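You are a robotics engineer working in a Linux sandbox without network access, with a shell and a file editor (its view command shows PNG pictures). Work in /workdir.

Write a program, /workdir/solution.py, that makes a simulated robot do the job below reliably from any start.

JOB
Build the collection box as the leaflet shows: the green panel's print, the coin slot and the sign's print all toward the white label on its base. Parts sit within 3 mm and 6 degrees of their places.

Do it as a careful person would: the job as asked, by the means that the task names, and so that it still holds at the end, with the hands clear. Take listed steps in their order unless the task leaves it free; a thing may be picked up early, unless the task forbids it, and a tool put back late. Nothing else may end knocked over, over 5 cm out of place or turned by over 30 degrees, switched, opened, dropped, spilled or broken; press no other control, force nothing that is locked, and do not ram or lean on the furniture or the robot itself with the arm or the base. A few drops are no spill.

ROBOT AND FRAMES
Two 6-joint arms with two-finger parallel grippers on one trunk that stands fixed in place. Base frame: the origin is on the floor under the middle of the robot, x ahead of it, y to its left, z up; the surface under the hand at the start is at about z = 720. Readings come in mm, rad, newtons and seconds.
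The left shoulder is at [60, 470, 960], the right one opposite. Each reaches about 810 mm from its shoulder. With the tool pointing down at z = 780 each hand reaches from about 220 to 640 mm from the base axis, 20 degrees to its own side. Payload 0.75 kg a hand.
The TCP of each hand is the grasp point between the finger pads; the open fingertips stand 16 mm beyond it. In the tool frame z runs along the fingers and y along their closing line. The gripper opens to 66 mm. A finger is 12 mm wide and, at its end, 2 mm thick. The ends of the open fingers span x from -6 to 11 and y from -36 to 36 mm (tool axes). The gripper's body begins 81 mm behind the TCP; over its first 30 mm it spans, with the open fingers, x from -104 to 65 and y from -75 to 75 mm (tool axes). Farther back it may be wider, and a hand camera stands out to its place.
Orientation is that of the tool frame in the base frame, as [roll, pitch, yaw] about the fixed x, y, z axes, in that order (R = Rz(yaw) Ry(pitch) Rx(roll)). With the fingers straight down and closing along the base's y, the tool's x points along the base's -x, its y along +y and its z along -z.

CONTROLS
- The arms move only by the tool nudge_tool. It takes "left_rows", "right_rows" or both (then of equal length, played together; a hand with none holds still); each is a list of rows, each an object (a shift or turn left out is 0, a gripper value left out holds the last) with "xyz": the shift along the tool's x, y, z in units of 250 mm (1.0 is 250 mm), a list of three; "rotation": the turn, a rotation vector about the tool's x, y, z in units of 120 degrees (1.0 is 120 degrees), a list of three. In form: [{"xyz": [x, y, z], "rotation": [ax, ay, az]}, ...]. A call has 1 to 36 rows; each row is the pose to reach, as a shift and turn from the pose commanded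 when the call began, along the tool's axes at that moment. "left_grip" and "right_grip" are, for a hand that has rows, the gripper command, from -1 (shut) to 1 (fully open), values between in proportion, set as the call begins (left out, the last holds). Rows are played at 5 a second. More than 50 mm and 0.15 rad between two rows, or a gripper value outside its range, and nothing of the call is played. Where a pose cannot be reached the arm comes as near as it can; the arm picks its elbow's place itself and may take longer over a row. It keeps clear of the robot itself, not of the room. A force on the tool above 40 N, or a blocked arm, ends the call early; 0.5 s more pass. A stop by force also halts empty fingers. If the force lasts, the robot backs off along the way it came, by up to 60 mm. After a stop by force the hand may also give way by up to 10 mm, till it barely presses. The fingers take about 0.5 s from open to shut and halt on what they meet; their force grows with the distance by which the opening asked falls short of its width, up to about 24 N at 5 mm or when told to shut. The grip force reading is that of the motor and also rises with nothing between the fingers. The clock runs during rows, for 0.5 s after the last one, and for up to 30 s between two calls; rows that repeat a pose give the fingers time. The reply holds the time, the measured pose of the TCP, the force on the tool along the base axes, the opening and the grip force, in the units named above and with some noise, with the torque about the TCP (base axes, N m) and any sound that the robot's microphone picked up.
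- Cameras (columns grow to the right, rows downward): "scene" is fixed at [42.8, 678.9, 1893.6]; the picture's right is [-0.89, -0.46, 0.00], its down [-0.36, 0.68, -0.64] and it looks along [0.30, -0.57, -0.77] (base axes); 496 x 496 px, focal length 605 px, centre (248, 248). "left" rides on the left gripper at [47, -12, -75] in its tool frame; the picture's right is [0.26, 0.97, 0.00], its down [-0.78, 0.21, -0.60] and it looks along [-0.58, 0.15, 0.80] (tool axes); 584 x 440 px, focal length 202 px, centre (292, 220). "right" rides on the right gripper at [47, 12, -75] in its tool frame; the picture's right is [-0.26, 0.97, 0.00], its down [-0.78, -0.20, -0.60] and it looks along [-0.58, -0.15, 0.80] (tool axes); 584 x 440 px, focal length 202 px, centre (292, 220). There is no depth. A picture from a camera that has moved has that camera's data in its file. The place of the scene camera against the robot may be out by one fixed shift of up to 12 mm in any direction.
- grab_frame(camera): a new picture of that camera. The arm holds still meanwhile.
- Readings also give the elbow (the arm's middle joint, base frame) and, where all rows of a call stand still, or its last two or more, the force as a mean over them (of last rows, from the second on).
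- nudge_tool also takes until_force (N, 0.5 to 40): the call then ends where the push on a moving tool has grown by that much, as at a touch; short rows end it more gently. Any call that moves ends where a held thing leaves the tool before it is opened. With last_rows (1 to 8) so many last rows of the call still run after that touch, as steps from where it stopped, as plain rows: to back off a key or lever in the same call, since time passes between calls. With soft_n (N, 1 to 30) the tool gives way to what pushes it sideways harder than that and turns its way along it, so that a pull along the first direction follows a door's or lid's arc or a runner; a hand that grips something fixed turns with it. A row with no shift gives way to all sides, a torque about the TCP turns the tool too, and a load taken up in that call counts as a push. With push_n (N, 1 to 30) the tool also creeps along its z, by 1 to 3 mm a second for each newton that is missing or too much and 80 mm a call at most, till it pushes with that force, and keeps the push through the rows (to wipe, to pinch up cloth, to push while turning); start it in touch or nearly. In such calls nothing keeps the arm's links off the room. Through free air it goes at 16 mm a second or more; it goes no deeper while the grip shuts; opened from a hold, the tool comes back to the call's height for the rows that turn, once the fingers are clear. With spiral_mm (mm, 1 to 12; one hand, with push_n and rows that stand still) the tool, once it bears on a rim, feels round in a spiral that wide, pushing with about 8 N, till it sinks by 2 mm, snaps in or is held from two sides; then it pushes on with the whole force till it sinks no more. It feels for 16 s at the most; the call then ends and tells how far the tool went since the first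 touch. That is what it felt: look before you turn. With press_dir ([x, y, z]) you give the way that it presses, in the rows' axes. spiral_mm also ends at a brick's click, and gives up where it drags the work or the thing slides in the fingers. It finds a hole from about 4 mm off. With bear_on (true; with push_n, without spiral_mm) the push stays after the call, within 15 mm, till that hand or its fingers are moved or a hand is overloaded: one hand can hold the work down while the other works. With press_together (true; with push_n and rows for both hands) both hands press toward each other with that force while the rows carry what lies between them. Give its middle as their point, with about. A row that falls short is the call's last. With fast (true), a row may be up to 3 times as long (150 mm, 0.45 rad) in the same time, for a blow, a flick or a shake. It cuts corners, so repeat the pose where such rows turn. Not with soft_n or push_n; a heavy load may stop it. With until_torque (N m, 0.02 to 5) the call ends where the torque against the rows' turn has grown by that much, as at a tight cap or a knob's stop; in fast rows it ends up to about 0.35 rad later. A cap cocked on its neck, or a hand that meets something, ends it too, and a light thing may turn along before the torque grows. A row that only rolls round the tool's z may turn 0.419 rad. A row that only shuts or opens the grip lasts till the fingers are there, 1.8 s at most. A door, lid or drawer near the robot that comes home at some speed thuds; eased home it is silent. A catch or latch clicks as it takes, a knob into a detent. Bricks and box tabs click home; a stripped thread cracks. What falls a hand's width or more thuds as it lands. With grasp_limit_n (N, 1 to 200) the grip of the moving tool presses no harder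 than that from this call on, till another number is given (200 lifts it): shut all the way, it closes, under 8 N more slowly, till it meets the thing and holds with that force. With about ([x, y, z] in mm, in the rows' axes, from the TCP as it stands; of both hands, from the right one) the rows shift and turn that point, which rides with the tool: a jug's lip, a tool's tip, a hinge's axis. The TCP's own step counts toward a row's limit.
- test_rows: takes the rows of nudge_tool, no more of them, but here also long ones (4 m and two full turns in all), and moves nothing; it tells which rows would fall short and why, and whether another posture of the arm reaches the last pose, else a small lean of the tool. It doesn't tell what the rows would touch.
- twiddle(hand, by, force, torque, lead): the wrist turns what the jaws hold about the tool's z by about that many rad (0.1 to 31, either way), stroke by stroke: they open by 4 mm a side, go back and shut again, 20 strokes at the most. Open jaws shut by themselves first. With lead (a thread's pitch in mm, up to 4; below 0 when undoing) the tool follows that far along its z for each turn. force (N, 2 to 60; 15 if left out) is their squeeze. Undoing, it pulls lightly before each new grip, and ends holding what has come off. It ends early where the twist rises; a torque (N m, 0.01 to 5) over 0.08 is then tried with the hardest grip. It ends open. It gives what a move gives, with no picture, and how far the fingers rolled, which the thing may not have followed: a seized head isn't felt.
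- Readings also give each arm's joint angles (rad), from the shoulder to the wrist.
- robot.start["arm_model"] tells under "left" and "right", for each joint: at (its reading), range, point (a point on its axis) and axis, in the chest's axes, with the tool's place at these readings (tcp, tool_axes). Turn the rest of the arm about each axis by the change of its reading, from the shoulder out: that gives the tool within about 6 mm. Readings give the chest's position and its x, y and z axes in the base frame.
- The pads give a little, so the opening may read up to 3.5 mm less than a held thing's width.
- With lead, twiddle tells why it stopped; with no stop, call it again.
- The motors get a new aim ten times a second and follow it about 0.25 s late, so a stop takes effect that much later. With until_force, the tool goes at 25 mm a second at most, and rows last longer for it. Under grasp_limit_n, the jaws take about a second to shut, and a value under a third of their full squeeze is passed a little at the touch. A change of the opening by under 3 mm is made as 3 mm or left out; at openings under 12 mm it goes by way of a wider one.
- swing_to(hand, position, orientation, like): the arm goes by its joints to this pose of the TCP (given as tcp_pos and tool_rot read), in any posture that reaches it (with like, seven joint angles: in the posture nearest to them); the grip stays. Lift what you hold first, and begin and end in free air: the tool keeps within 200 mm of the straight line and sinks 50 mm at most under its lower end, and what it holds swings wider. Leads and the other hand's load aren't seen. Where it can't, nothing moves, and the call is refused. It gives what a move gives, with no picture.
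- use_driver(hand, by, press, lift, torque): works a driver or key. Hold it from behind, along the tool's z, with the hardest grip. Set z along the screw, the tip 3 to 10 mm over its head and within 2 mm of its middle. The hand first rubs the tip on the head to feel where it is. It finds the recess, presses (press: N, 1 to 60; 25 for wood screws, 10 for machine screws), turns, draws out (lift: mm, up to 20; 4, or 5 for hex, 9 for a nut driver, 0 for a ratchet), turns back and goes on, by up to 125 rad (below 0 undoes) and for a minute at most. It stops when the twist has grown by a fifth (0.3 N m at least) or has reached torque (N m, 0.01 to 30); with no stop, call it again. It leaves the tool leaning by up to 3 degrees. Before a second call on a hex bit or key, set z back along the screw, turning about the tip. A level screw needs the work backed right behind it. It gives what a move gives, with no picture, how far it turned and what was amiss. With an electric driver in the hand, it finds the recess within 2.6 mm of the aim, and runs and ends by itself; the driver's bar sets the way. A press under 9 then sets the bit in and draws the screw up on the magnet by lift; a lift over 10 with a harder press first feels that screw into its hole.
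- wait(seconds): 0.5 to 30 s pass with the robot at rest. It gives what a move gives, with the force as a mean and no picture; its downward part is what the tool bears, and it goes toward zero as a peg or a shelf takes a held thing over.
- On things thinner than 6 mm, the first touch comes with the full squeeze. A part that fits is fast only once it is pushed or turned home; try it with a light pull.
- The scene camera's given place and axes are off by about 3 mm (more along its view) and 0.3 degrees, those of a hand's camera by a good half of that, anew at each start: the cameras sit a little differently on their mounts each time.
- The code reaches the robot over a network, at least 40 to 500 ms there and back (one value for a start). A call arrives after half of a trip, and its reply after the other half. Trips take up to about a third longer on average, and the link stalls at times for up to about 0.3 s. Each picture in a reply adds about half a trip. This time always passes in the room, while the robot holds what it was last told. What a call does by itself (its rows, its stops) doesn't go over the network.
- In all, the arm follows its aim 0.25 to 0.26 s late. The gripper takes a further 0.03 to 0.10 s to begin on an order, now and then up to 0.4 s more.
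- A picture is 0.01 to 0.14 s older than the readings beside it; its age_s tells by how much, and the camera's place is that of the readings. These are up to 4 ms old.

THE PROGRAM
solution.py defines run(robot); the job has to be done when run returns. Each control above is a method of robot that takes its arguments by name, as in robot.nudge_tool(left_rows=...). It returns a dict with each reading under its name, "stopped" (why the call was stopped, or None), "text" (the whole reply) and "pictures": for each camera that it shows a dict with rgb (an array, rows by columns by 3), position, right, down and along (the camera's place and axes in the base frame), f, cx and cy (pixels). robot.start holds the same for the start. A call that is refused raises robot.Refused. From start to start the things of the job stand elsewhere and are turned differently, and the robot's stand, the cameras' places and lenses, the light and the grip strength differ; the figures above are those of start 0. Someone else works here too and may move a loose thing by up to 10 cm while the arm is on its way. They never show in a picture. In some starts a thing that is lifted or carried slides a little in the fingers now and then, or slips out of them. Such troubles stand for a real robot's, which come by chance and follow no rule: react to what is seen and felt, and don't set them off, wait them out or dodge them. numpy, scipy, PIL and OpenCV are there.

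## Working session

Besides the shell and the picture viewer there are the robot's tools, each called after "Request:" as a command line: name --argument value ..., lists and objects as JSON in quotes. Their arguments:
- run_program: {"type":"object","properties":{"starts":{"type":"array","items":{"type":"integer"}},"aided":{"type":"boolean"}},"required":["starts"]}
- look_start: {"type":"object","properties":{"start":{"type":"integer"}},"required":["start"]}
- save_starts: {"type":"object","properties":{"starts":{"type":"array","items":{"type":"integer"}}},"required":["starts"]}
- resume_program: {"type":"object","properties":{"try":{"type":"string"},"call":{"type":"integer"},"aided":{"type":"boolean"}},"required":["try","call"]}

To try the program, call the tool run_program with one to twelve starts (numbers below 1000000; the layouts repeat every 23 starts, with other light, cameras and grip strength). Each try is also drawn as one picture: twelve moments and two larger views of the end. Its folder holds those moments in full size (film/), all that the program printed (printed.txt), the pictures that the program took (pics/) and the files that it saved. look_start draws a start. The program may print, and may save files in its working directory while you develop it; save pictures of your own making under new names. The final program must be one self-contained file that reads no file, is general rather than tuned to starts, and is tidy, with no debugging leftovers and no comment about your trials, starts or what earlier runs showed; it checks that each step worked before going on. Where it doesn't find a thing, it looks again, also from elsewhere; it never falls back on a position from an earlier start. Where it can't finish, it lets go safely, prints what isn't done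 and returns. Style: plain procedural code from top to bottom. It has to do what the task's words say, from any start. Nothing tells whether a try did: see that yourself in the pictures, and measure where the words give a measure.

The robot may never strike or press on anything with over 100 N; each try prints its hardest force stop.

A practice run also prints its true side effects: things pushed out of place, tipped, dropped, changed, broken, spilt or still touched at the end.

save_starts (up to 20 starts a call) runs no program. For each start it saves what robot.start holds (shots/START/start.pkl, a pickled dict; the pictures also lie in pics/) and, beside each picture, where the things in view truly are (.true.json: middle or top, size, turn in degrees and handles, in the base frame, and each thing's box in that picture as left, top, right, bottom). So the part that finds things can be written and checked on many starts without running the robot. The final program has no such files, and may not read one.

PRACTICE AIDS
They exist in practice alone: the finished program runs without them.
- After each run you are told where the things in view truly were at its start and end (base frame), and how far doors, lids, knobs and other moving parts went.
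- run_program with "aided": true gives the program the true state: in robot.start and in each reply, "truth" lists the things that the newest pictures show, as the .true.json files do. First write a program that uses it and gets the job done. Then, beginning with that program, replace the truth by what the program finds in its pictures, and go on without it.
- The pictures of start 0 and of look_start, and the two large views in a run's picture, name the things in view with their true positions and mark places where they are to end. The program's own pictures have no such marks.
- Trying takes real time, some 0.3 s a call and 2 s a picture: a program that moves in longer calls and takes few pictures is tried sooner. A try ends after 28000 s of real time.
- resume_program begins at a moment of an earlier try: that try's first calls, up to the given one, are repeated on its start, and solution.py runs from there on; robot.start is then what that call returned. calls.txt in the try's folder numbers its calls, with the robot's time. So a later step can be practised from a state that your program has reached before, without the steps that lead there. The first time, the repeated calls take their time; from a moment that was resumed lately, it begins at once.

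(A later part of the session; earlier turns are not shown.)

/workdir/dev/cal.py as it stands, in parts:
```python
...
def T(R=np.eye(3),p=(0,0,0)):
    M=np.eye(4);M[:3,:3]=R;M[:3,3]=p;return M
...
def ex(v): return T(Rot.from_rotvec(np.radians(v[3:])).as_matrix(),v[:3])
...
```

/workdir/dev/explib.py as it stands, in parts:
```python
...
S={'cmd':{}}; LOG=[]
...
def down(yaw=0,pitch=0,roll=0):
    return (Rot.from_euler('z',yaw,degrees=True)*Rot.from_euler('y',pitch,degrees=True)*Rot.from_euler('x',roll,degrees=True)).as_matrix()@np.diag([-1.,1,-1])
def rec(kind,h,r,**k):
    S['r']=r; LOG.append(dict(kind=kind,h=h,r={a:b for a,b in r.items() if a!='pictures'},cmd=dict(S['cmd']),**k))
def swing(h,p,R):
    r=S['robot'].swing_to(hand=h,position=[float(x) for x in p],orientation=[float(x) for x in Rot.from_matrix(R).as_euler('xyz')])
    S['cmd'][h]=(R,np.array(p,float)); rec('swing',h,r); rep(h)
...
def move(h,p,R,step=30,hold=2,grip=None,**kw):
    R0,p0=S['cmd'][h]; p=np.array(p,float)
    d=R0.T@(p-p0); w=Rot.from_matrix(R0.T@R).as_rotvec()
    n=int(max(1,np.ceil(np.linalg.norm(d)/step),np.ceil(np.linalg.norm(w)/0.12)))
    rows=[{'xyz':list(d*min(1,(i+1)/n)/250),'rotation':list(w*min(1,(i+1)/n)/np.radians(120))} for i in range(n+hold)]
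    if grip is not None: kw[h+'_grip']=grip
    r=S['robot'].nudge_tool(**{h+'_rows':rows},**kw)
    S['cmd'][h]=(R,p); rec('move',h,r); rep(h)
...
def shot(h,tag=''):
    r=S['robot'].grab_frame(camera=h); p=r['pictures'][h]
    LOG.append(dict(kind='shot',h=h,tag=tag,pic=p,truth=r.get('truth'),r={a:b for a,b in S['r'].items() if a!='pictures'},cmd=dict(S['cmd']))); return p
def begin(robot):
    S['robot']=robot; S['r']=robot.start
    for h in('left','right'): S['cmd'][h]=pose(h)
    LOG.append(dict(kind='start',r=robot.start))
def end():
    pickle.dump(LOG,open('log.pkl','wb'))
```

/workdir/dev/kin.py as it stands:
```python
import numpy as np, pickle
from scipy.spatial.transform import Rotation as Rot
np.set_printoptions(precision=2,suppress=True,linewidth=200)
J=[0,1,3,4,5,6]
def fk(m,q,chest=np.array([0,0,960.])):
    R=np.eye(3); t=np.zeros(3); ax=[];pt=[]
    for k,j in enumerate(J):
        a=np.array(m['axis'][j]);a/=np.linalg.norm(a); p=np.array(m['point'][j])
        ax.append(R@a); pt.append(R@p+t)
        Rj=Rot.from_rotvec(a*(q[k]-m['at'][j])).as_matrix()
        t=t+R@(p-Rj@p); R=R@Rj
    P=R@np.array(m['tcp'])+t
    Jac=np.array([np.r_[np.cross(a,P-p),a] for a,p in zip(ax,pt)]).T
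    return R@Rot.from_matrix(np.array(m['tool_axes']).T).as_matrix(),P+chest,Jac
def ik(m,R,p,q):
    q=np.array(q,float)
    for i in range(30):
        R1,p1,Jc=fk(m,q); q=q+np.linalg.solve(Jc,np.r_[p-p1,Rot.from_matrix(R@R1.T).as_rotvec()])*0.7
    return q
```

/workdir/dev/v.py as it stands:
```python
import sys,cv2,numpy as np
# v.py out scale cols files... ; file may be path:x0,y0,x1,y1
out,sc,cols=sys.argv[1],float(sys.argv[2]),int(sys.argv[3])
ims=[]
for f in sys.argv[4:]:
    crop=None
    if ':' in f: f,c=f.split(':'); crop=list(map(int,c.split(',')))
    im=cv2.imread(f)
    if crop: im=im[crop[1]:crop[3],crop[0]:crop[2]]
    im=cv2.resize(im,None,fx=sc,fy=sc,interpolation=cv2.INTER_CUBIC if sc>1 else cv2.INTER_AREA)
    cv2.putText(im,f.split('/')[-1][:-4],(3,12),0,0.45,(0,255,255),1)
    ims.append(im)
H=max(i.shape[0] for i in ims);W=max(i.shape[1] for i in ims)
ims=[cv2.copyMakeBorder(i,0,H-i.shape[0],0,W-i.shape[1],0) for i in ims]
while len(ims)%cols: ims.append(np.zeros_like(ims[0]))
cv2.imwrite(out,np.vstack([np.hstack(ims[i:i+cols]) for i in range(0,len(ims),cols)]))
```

Request:
run_program --starts '[0]' --aided true

```text
start 0: the program ran to its end; ended at 186 s after 116 calls; force stops 0; side effects: alms post0 on the floor; alms sign is still touched; picture: runs/006_start0/film.png
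truly, at the start (base frame, mm): collection box base middle [518.0, -82.0, 732.0], turned -53.0 degrees; grooved post middle [325.0, -234.0, 784.0], turned 105.0 degrees; grooved post middle [340.0, -292.0, 784.0], turned -165.0 degrees; grooved post middle [356.0, -350.0, 784.0], turned 105.0 degrees; grooved post middle [371.0, -408.0, 784.0], turned 15.0 degrees; front panel middle [511.0, -339.0, 775.0], turned -82.0 degrees; side pane middle [529.0, -462.0, 775.0], turned -82.0 degrees; back panel middle [600.0, -326.0, 775.0], turned -82.0 degrees; side pane middle [614.0, -449.0, 775.0], turned -82.0 degrees; slotted lid middle [469.0, 123.0, 738.0], turned -92.0 degrees; egg-shaped sign middle [441.0, 325.0, 776.0], turned -54.0 degrees; post block middle [348.0, -321.0, 733.0], turned -75.0 degrees; panel block middle [562.0, -394.0, 730.0], turned -82.0 degrees; cross arm middle [540.0, -600.0, 771.0], turned 0.0 degrees; branch stand middle [540.0, -600.0, 759.0], turned -90.0 degrees; candelabrum stem middle [470.0, -685.0, 772.0], turned -90.0 degrees
truly, at the end (base frame, mm): collection box base middle [417.0, -57.0, 732.0], turned -57.0 degrees; grooved post middle [337.0, -298.0, 784.0], turned -164.0 degrees; grooved post middle [354.0, -356.0, 784.0], turned 106.0 degrees; grooved post middle [371.0, -414.0, 784.0], turned 16.0 degrees; front panel middle [511.0, -339.0, 775.0], turned -82.0 degrees; side pane middle [529.0, -462.0, 775.0], turned -82.0 degrees; back panel middle [600.0, -326.0, 775.0], turned -82.0 degrees; side pane middle [614.0, -449.0, 775.0], turned -82.0 degrees; slotted lid middle [463.0, 125.0, 738.0], turned -96.0 degrees; egg-shaped sign middle [376.0, 34.0, 894.0], turned -4.0 degrees; post block middle [346.0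, -327.0, 733.0], turned -74.0 degrees; sign block middle [438.0, 326.0, 729.0], turned -58.0 degrees; panel block middle [562.0, -394.0, 730.0], turned -82.0 degrees; collection box leaflet middle [757.0, 171.0, 853.0], turned -88.0 degrees
r 16.5 err [-2.5 -0.3 -4.5] [-0.3  0.6  0.3] None [-1.1, -0.7, 1.0] 19.3 24.4 []
clock: 16.5
left_tcp_pos: [337.7, 150.3, 938.8]
left_tool_rot: [-3.131, 0.492, 2.098]
left_wrist_force: [6.2, -8.3, -1.3]
left_mean force: [6.08, -7.92, -0.57]
left_ft_torque: [0.13, 0.15, 0.04]
left_finger_gap: 66.0
left_finger_force: 0.1
left_joint angles: [0.796, 0.03, 0.0, 2.04, 0.223, 0.609, -0.405]
left_elbow: [107.8, 420.9, 1258.0]
right_tcp_pos: [327.0, -234.3, 830.3]
right_tool_rot: [-3.112, 0.032, -2.871]
right_wrist_force: [-1.1, -0.7, 1.0]
right_mean force: [-0.79, -0.08, 1.16]
right_ft_torque: [0.16, -0.05, 0.13]
right_finger_gap: 19.3
right_finger_force: 24.4
right_joint angles: [0.747, 0.258, 0.0, 2.065, -0.058, 0.806, 0.515]
right_elbow: [157.9, -379.1, 1235.0]
right joints allow a turn about the tool's z of: [2.443, -3.491]
chest position: [0.1, -0.1, 959.9]
chest axes: [[1.0, 0.0, 0.0], [0.0, 1.0, 0.0], [0.0, 0.0, 1.0]]
r 32.1 err [-1.1  0.7 -4.9] [-0.8  0.1 -0.2] None [0.7, 2.6, 3.3] 19.1 24.4 []
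r 45.5 err [-2.4 -3.7 -8.9] [-1.  1. -0.] None [-7.6, -7.5, -1.6] 19.1 23.9 []
28.1
r 79.7 err [-1.7 -6.  -8.8] [-0.9  1.  -0.6] None [6.9, 4.2, 2.9] 13.7 23.2 []
r 91.8 err [ -5.1  -8.3 -20.6] [-2.   2.  -0.4] None [-0.9, -0.7, -6.1] 27.6 0.0 []
l 103.5 err [ -6.2   5.4 -21.8] [2.  2.2 0.2] None [0.0, -1.1, -4.2] 52.9 0.1 []
l 110.8 err [ -8.2   6.9 -23.4] [1.8 2.2 0.3] None [6.3, -5.2, -4.9] 52.9 0.0 []
l 119.3 err [ -6.6   2.  -12. ] [ 0.9  1.2 -0.2] None [9.4, -8.9, 1.9] 21.8 24.0 []
l 123.2 err [ -7.2   3.4 -27.4] [ 2.2  2.5 -0.3] None [0.6, -1.6, -6.8] 21.8 24.2 []
l 125.9 err [ -1.5   3.9 -21.6] [1.9 1.8 0.1] None [11.1, -9.0, -4.2] 21.8 23.8 []
l 127.3 err [ -3.3   4.2 -24.8] [ 2.2  2.  -0. ] None [5.3, -3.2, -5.8] 21.8 24.1 []
l 136.7 err [-1.5  1.4 -6.7] [ 1.   0.4 -0.1] None [1.3, -1.7, 2.4] 21.8 24.3 []
r 141.3 err [ -5.7  -7.2 -21.3] [-1.8  1.7 -0. ] None [0.0, -1.7, -6.8] 27.6 0.0 []
r 142.8 err [ -4.2  -8.  -23. ] [-2.   2.  -0.4] None [-0.2, -0.5, -6.0] 27.6 0.0 []
l 148.3 err [ -4.9   5.5 -10.7] [1.1 1.1 0. ] None [-13.3, 10.9, 0.5] 21.8 24.2 []
l 158.8 err [ -3.9   4.7 -25.1] [ 1.8  2.5 -0.1] None [0.4, 0.8, -6.3] 52.6 0.1 []
l 173.1 err [-5.8  2.3 -6.3] [0.6 1.4 0.1] None [-6.8, 3.3, 2.0] 3.0 23.7 []
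```

```bash
cd /workdir/dev; cat > ex.py <<'E'
import pickle,cv2,sys
L=pickle.load(open(sys.argv[1]+'/log.pkl','rb'))
sh=[e for e in L if e['kind']=='shot']
for i,e in enumerate(sh): cv2.imwrite(f's{i}.png',e['pic']['rgb'][...,::-1])
print([(i,e['h'][0],e['tag']) for i,e in enumerate(sh)])
E
python3 ex.py ../runs/006_start0; python3 v.py m.png 1 3 s{3,5,7,11,19,21,23,29,31}.png
```

```text
[(0, 'r', 'pre'), (1, 'r', 'grip'), (2, 'r', 'held'), (3, 'r', 'held'), (4, 'l', 'post'), (5, 'l', 'post'), (6, 'r', 'held'), (7, 'l', 'post'), (8, 'r', 'back'), (9, 'r', 'back'), (10, 'r', 'wall'), (11, 'r', 'wall'), (12, 'r', 'wall'), (13, 'r', 'wall'), (14, 'r', 'wall'), (15, 'r', 'wall'), (16, 'l', 'lid'), (17, 'l', 'lid'), (18, 'l', 'lid'), (19, 'l', 'lid'), (20, 'l', 'lidheld'), (21, 'r', 'under'), (22, 'r', 'under'), (23, 'r', 'under'), (24, 'l', 'lidheld'), (25, 'r', 'under'), (26, 'l', 'sign'), (27, 'l', 'sign'), (28, 'l', 'sign'), (29, 'l', 'signheld'), (30, 'r', 'signside'), (31, 'r', 'signside')]
```

View /workdir/dev/m.png

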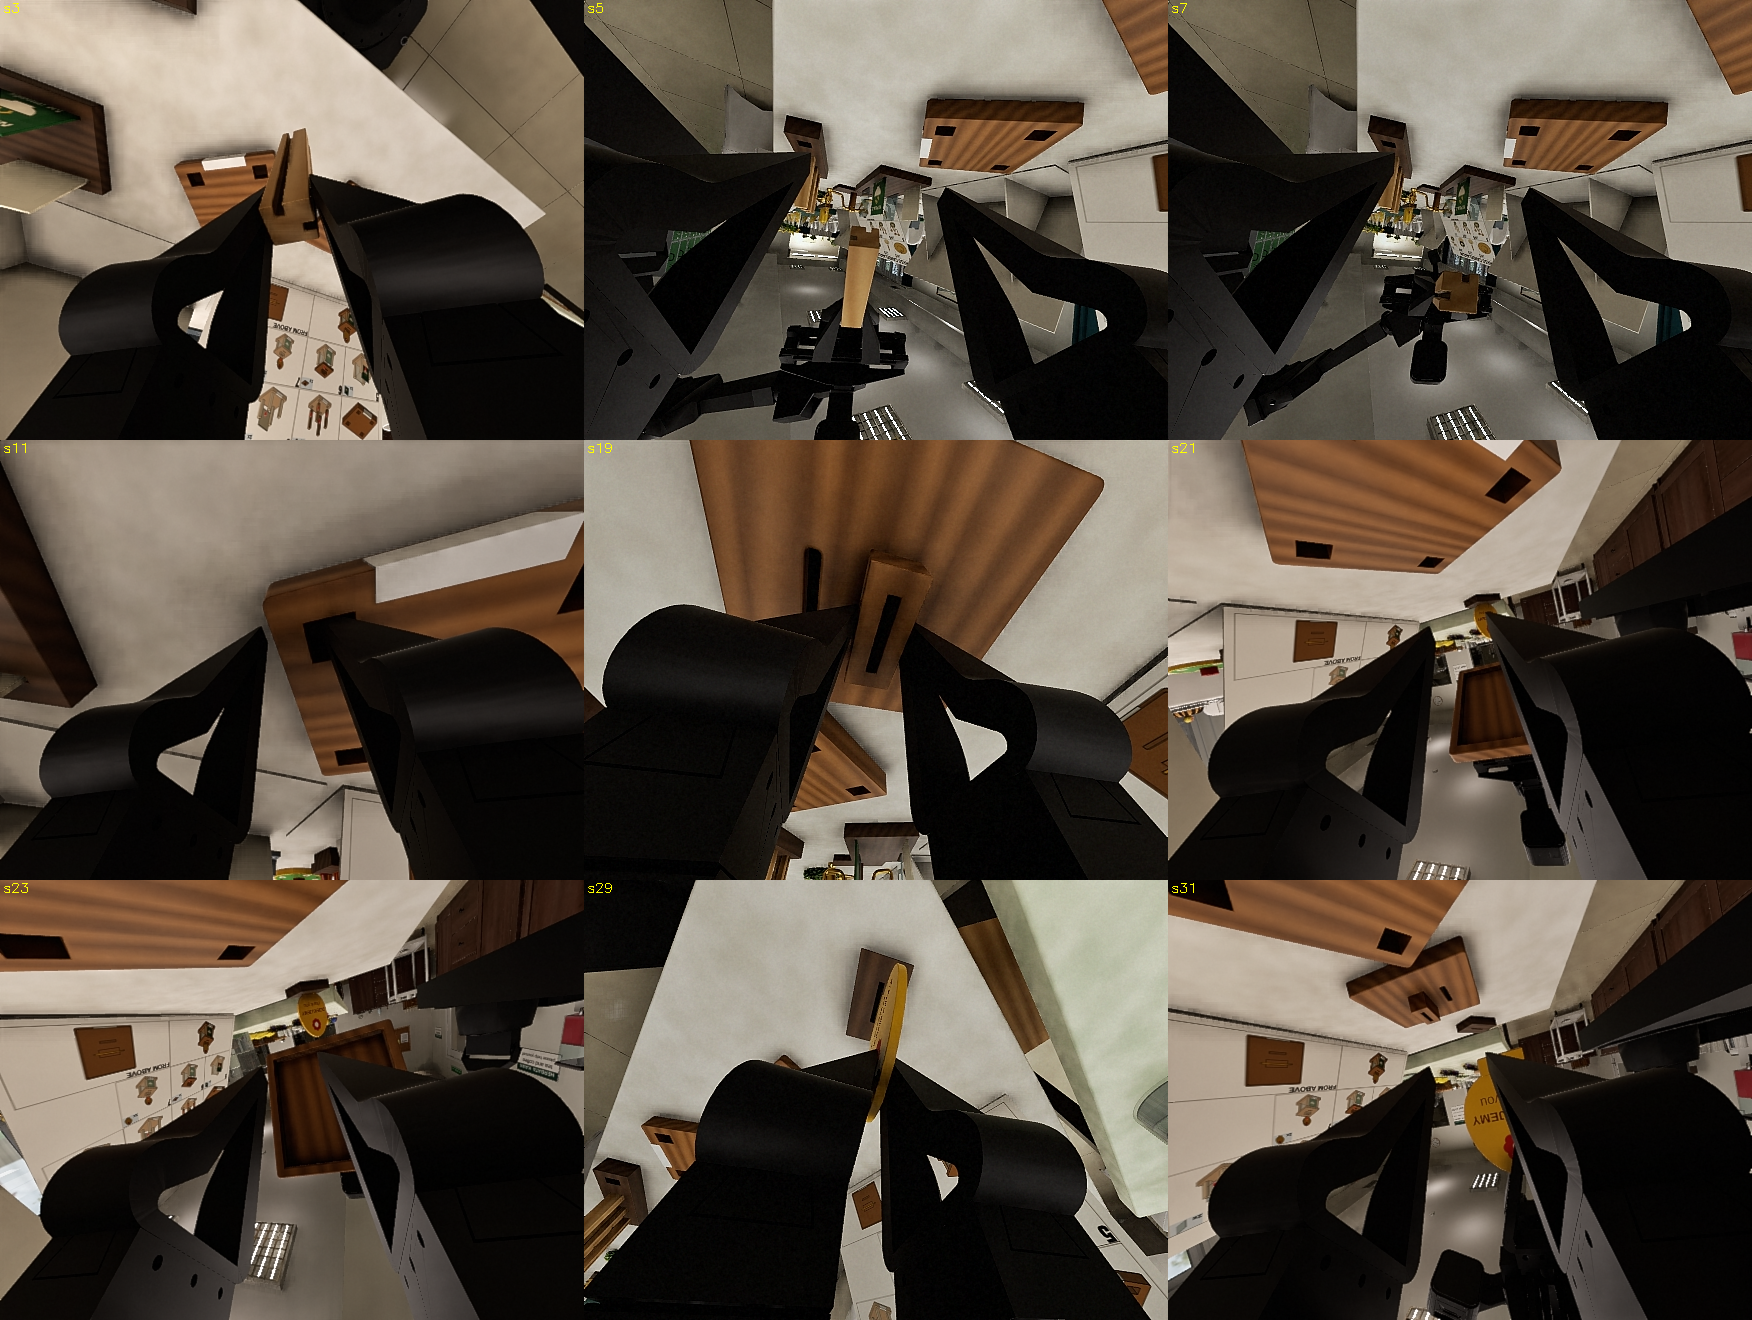

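```bash
cd /workdir/dev; python3 v.py m.png 3 3 s23.png:240,120,440,320 s21.png:250,170,450,370 s25.png:230,100,430,300 s30.png:230,130,430,330 s31.png:230,130,430,330 s29.png:200,50,400,250 s3.png:190,90,390,290 s9.png:190,80,390,280 s19.png:190,80,390,280;  python3 -c "
import cv2,numpy as np
i=cv2.imread('m.png');cv2.imwrite('m.png',cv2.resize((255*(i/255)**.7).astype(np.uint8),None,fx=.85,fy=.85,interpolation=cv2.INTER_AREA))"
```

```text
(no output)
```

View /workdir/dev/m.png

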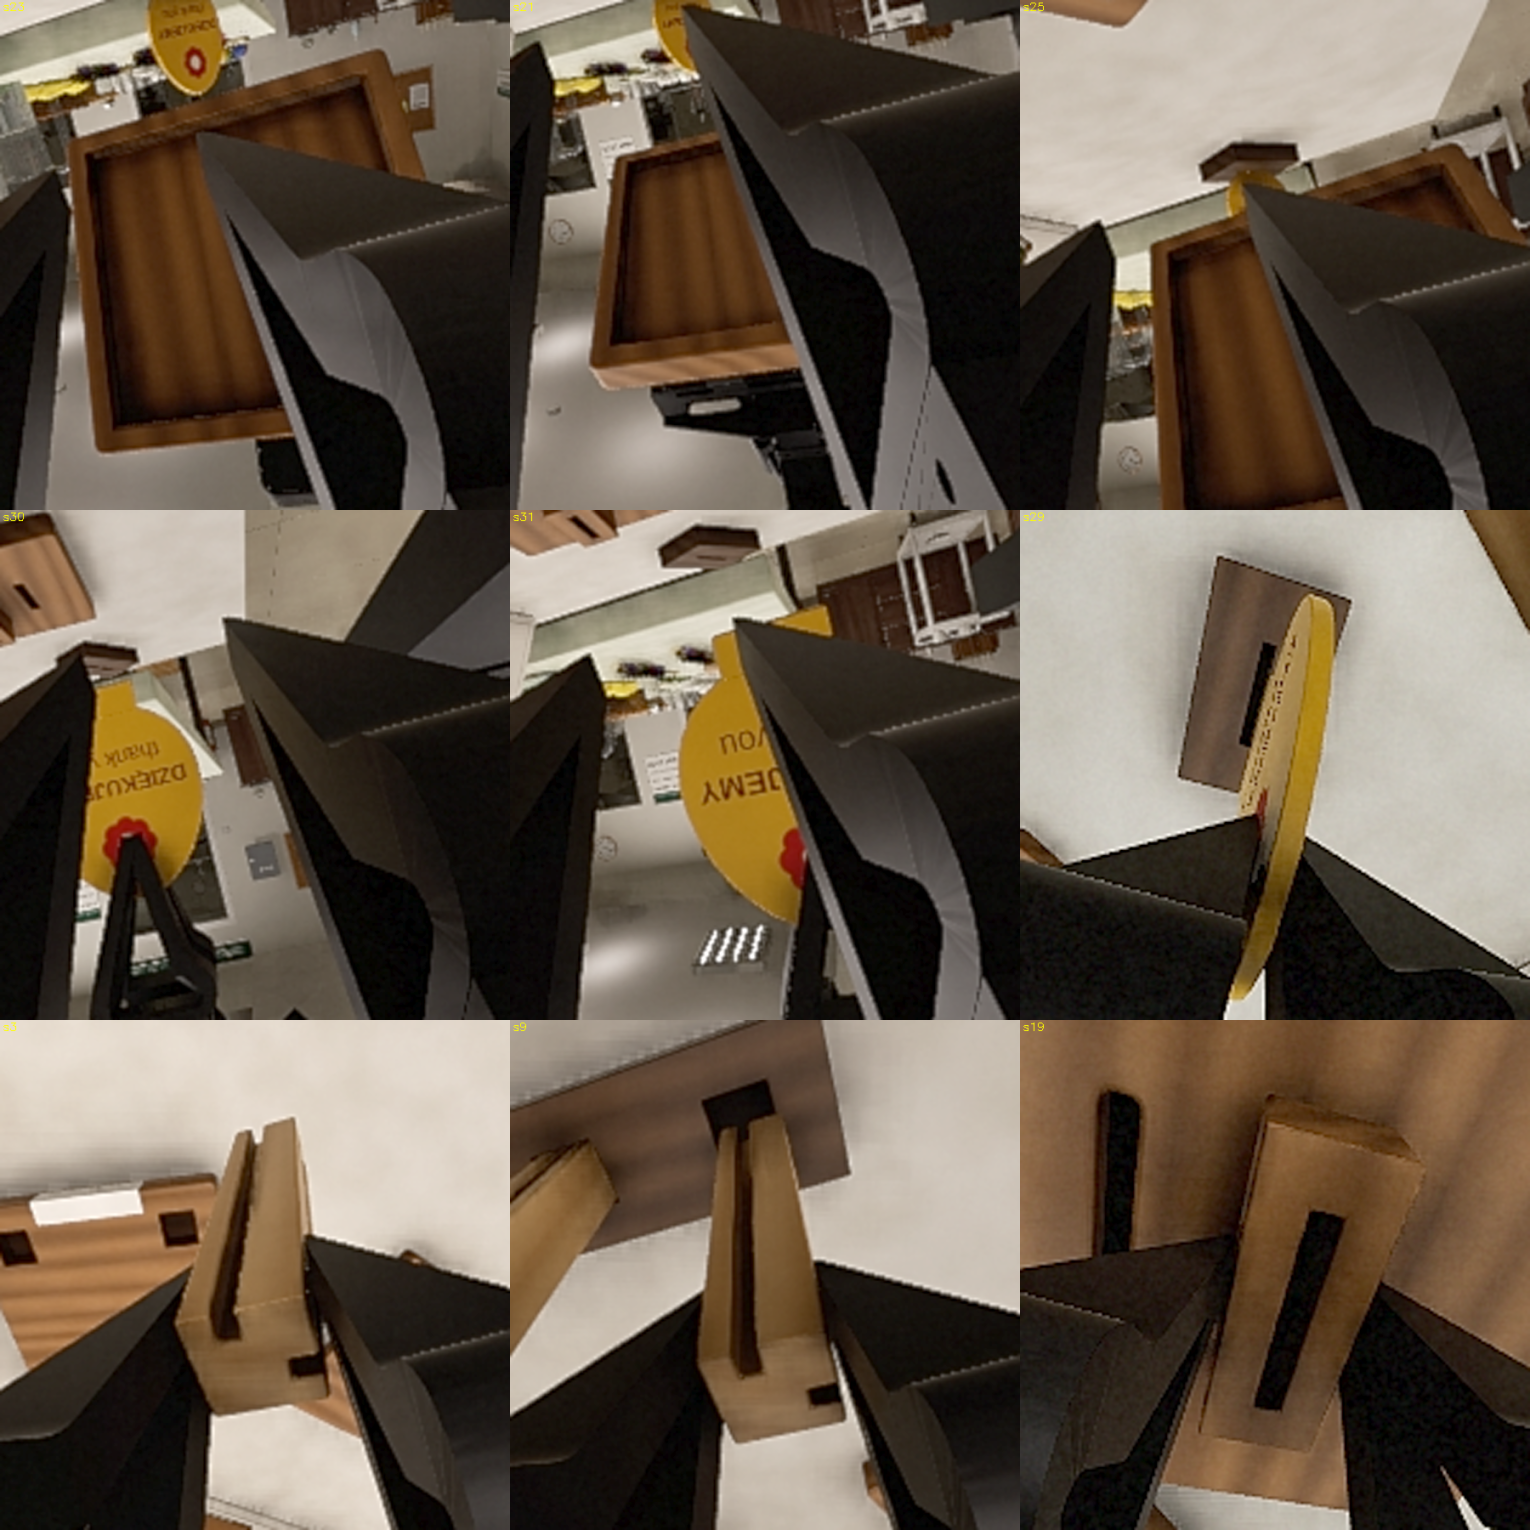

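```bash
cd /workdir/dev; python3 v.py m.png 2.2 4 s{0,1,2,3,6,8,9}.png:200,90,390,290 s4.png:200,130,390,330 2>&1; C=":200,90,390,290"; python3 v.py m.png 2.2 4 s0.png$C s1.png$C s2.png$C s3.png$C s6.png$C s8.png$C s9.png$C s5.png:180,200,370,400;  python3 -c "
import cv2,numpy as np
i=cv2.imread('m.png');cv2.imwrite('m.png',(255*(i/255)**.7).astype(np.uint8))"
```

```text
(no output)
```

View /workdir/dev/m.png

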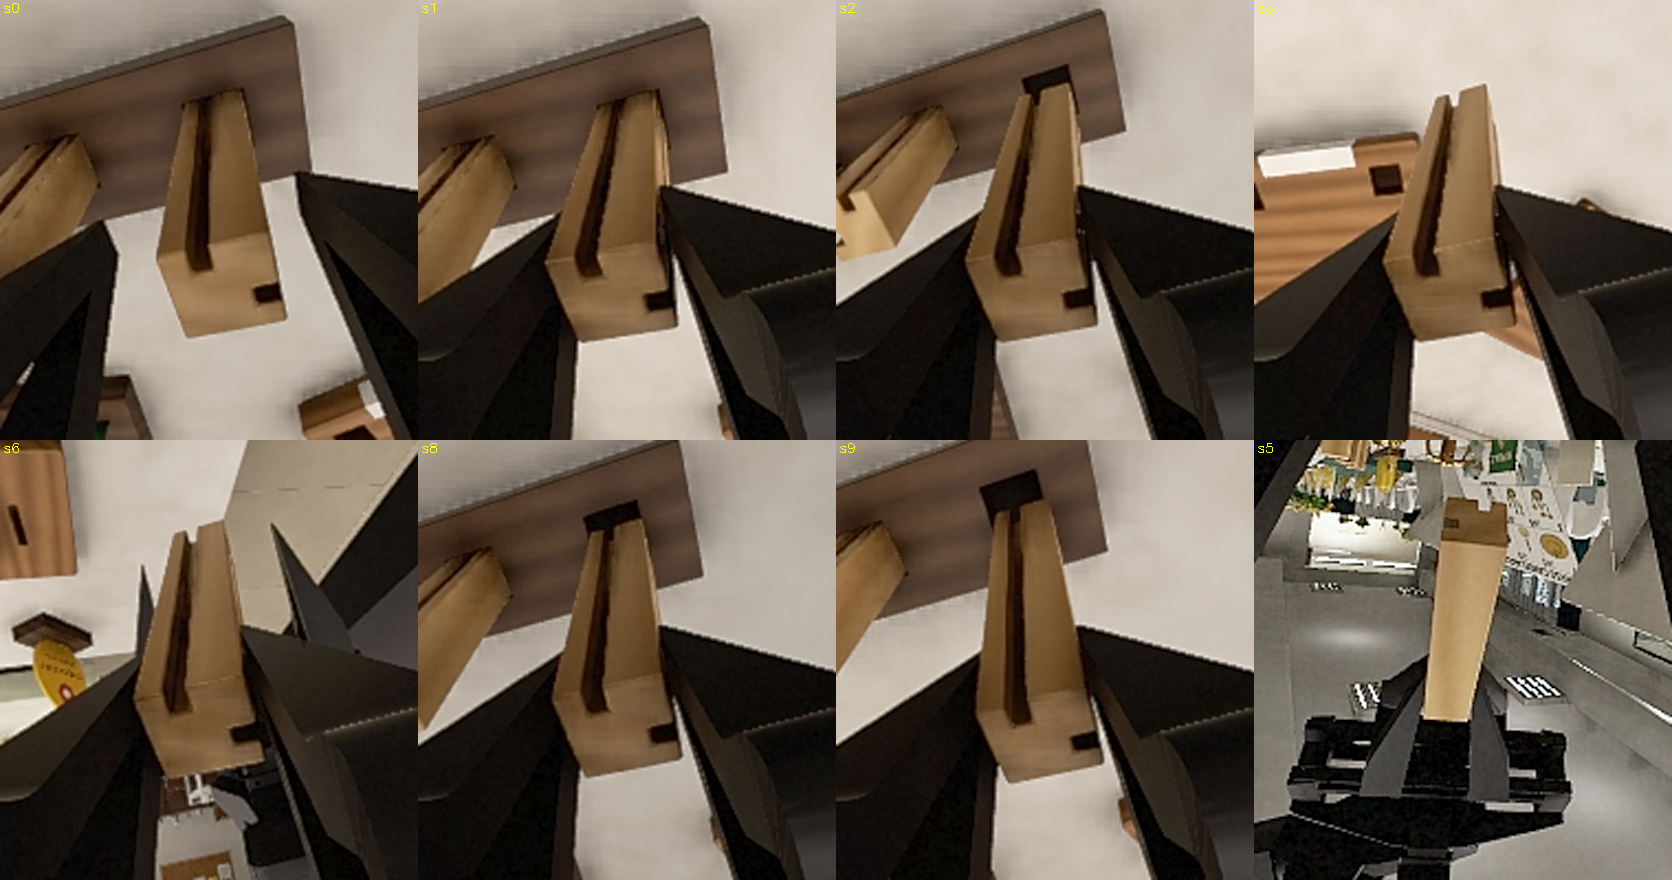

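```bash
cd /workdir
cat > dev/e4.py <<'E'
J=[0,1,3,4,5,6]
def fk(m,q,chest=np.array([0,0,960.])):
    R=np.eye(3); t=np.zeros(3); ax=[];pt=[]
    for k,j in enumerate(J):
        a=np.array(m['axis'][j]);a/=np.linalg.norm(a); p=np.array(m['point'][j])
        ax.append(R@a); pt.append(R@p+t)
        Rj=Rot.from_rotvec(a*(q[k]-m['at'][j])).as_matrix()
        t=t+R@(p-Rj@p); R=R@Rj
    P=R@np.array(m['tcp'])+t
    Jac=np.array([np.r_[np.cross(a,P-p),a] for a,p in zip(ax,pt)]).T
    return R@Rot.from_matrix(np.array(m['tool_axes']).T).as_matrix(),P+chest,Jac
def ik(m,R,p,q):
    q=np.array(q,float)
    for i in range(20):
        R1,p1,Jc=fk(m,q); q=q+np.linalg.solve(Jc,np.r_[p-p1,Rot.from_matrix(R@R1.T).as_rotvec()])*0.8
    return q
def jpath(h,qs):
    m=S['robot'].start['arm_model'][h]; R0,p0=S['cmd'][h]; rows=[]
    for q in qs:
        R,p,_=fk(m,q); rows.append({'xyz':list(R0.T@(p-p0)/250),'rotation':list(Rot.from_matrix(R0.T@R).as_rotvec()/np.radians(120))})
    r=S['robot'].nudge_tool(**{h+'_rows':rows}); S['cmd'][h]=(R,p); rec('move',h,r)
def run(robot):
    begin(robot); S['quiet']=True
    try:
        m=robot.start['arm_model']['right']
        swing('left',[300,250,950],down(-20))
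        P=np.array([445,-120,850.]);R=down(217)
        swing('right',P,down(37)); move('right',[425,-150,850.],down(130)); move('right',[430,-130,850.],down(190))
        P=np.array([440,-130,850.]); R=down(200); move('right',P,R)
        q0=ik(m,R,P,np.array(S['r']['right_joint angles'])[J])
        back=np.array([16,-40,-30,10,10,20])/1000
        def settle(q): jpath('right',[q+back*k for k in(1,1,.7,.45,.25,.1,0,0)])
        for i in range(6): settle(q0); shot('right','rep')
        rng=np.random.default_rng(0)
        for i in range(10):
            settle(ik(m,R,P+rng.normal(size=3)*[1,1,0],q0)); shot('right','rnd')
        settle(q0); shot('right','down')
        for i in range(1,13):
            jpath('right',[ik(m,R,P-[0,0,.5*i],q0)]*2); shot('right','down')
        for j,st,n in[(0,1,10),(3,1.5,8),(4,1.5,8),(1,-4,10),(2,-4,8)]:
            settle(q0); shot('right','j%d'%j)
            for i in range(1,n+1):
                jpath('right',[q0+np.eye(6)[j]*st*i/1000]*2); shot('right','j%d'%j)
    finally: end()
E
cat dev/explib.py dev/e4.py > solution.py
```

```text
(no output)
```

Request:
run_program --starts '[0]'

```text
start 0: the program ran to its end; ended at 172 s after 161 calls; force stops 0; side effects: none; picture: runs/007_start0/film.png
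truly, at the start (base frame, mm): collection box base middle [518.0, -82.0, 732.0], turned -53.0 degrees; grooved post middle [325.0, -234.0, 784.0], turned 105.0 degrees; grooved post middle [340.0, -292.0, 784.0], turned -165.0 degrees; grooved post middle [356.0, -350.0, 784.0], turned 105.0 degrees; grooved post middle [371.0, -408.0, 784.0], turned 15.0 degrees; front panel middle [511.0, -339.0, 775.0], turned -82.0 degrees; side pane middle [529.0, -462.0, 775.0], turned -82.0 degrees; back panel middle [600.0, -326.0, 775.0], turned -82.0 degrees; side pane middle [614.0, -449.0, 775.0], turned -82.0 degrees; slotted lid middle [469.0, 123.0, 738.0], turned -92.0 degrees; egg-shaped sign middle [441.0, 325.0, 776.0], turned -54.0 degrees; post block middle [348.0, -321.0, 733.0], turned -75.0 degrees; panel block middle [562.0, -394.0, 730.0], turned -82.0 degrees; cross arm middle [540.0, -600.0, 771.0], turned 0.0 degrees; branch stand middle [540.0, -600.0, 759.0], turned -90.0 degrees; candelabrum stem middle [470.0, -685.0, 772.0], turned -90.0 degrees
truly, at the end (base frame, mm): collection box base middle [518.0, -82.0, 732.0], turned -53.0 degrees; grooved post middle [325.0, -234.0, 784.0], turned 105.0 degrees; grooved post middle [340.0, -292.0, 784.0], turned -165.0 degrees; grooved post middle [356.0, -350.0, 784.0], turned 105.0 degrees; grooved post middle [371.0, -408.0, 784.0], turned 15.0 degrees; front panel middle [511.0, -339.0, 775.0], turned -82.0 degrees; back panel middle [600.0, -326.0, 775.0], turned -82.0 degrees; side pane middle [614.0, -449.0, 775.0], turned -82.0 degrees; slotted lid middle [469.0, 123.0, 738.0], turned -92.0 degrees; egg-shaped sign middle [441.0, 325.0, 776.0], turned -54.0 degrees; post block middle [348.0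, -321.0, 733.0], turned -75.0 degrees; sign block middle [443.0, 326.0, 729.0], turned -54.0 degrees; panel block middle [562.0, -394.0, 730.0], turned -82.0 degrees; rooster cart leaflet middle [771.0, -270.0, 853.0], turned 90.0 degrees; collection box leaflet middle [757.0, 171.0, 853.0], turned -88.0 degrees
```

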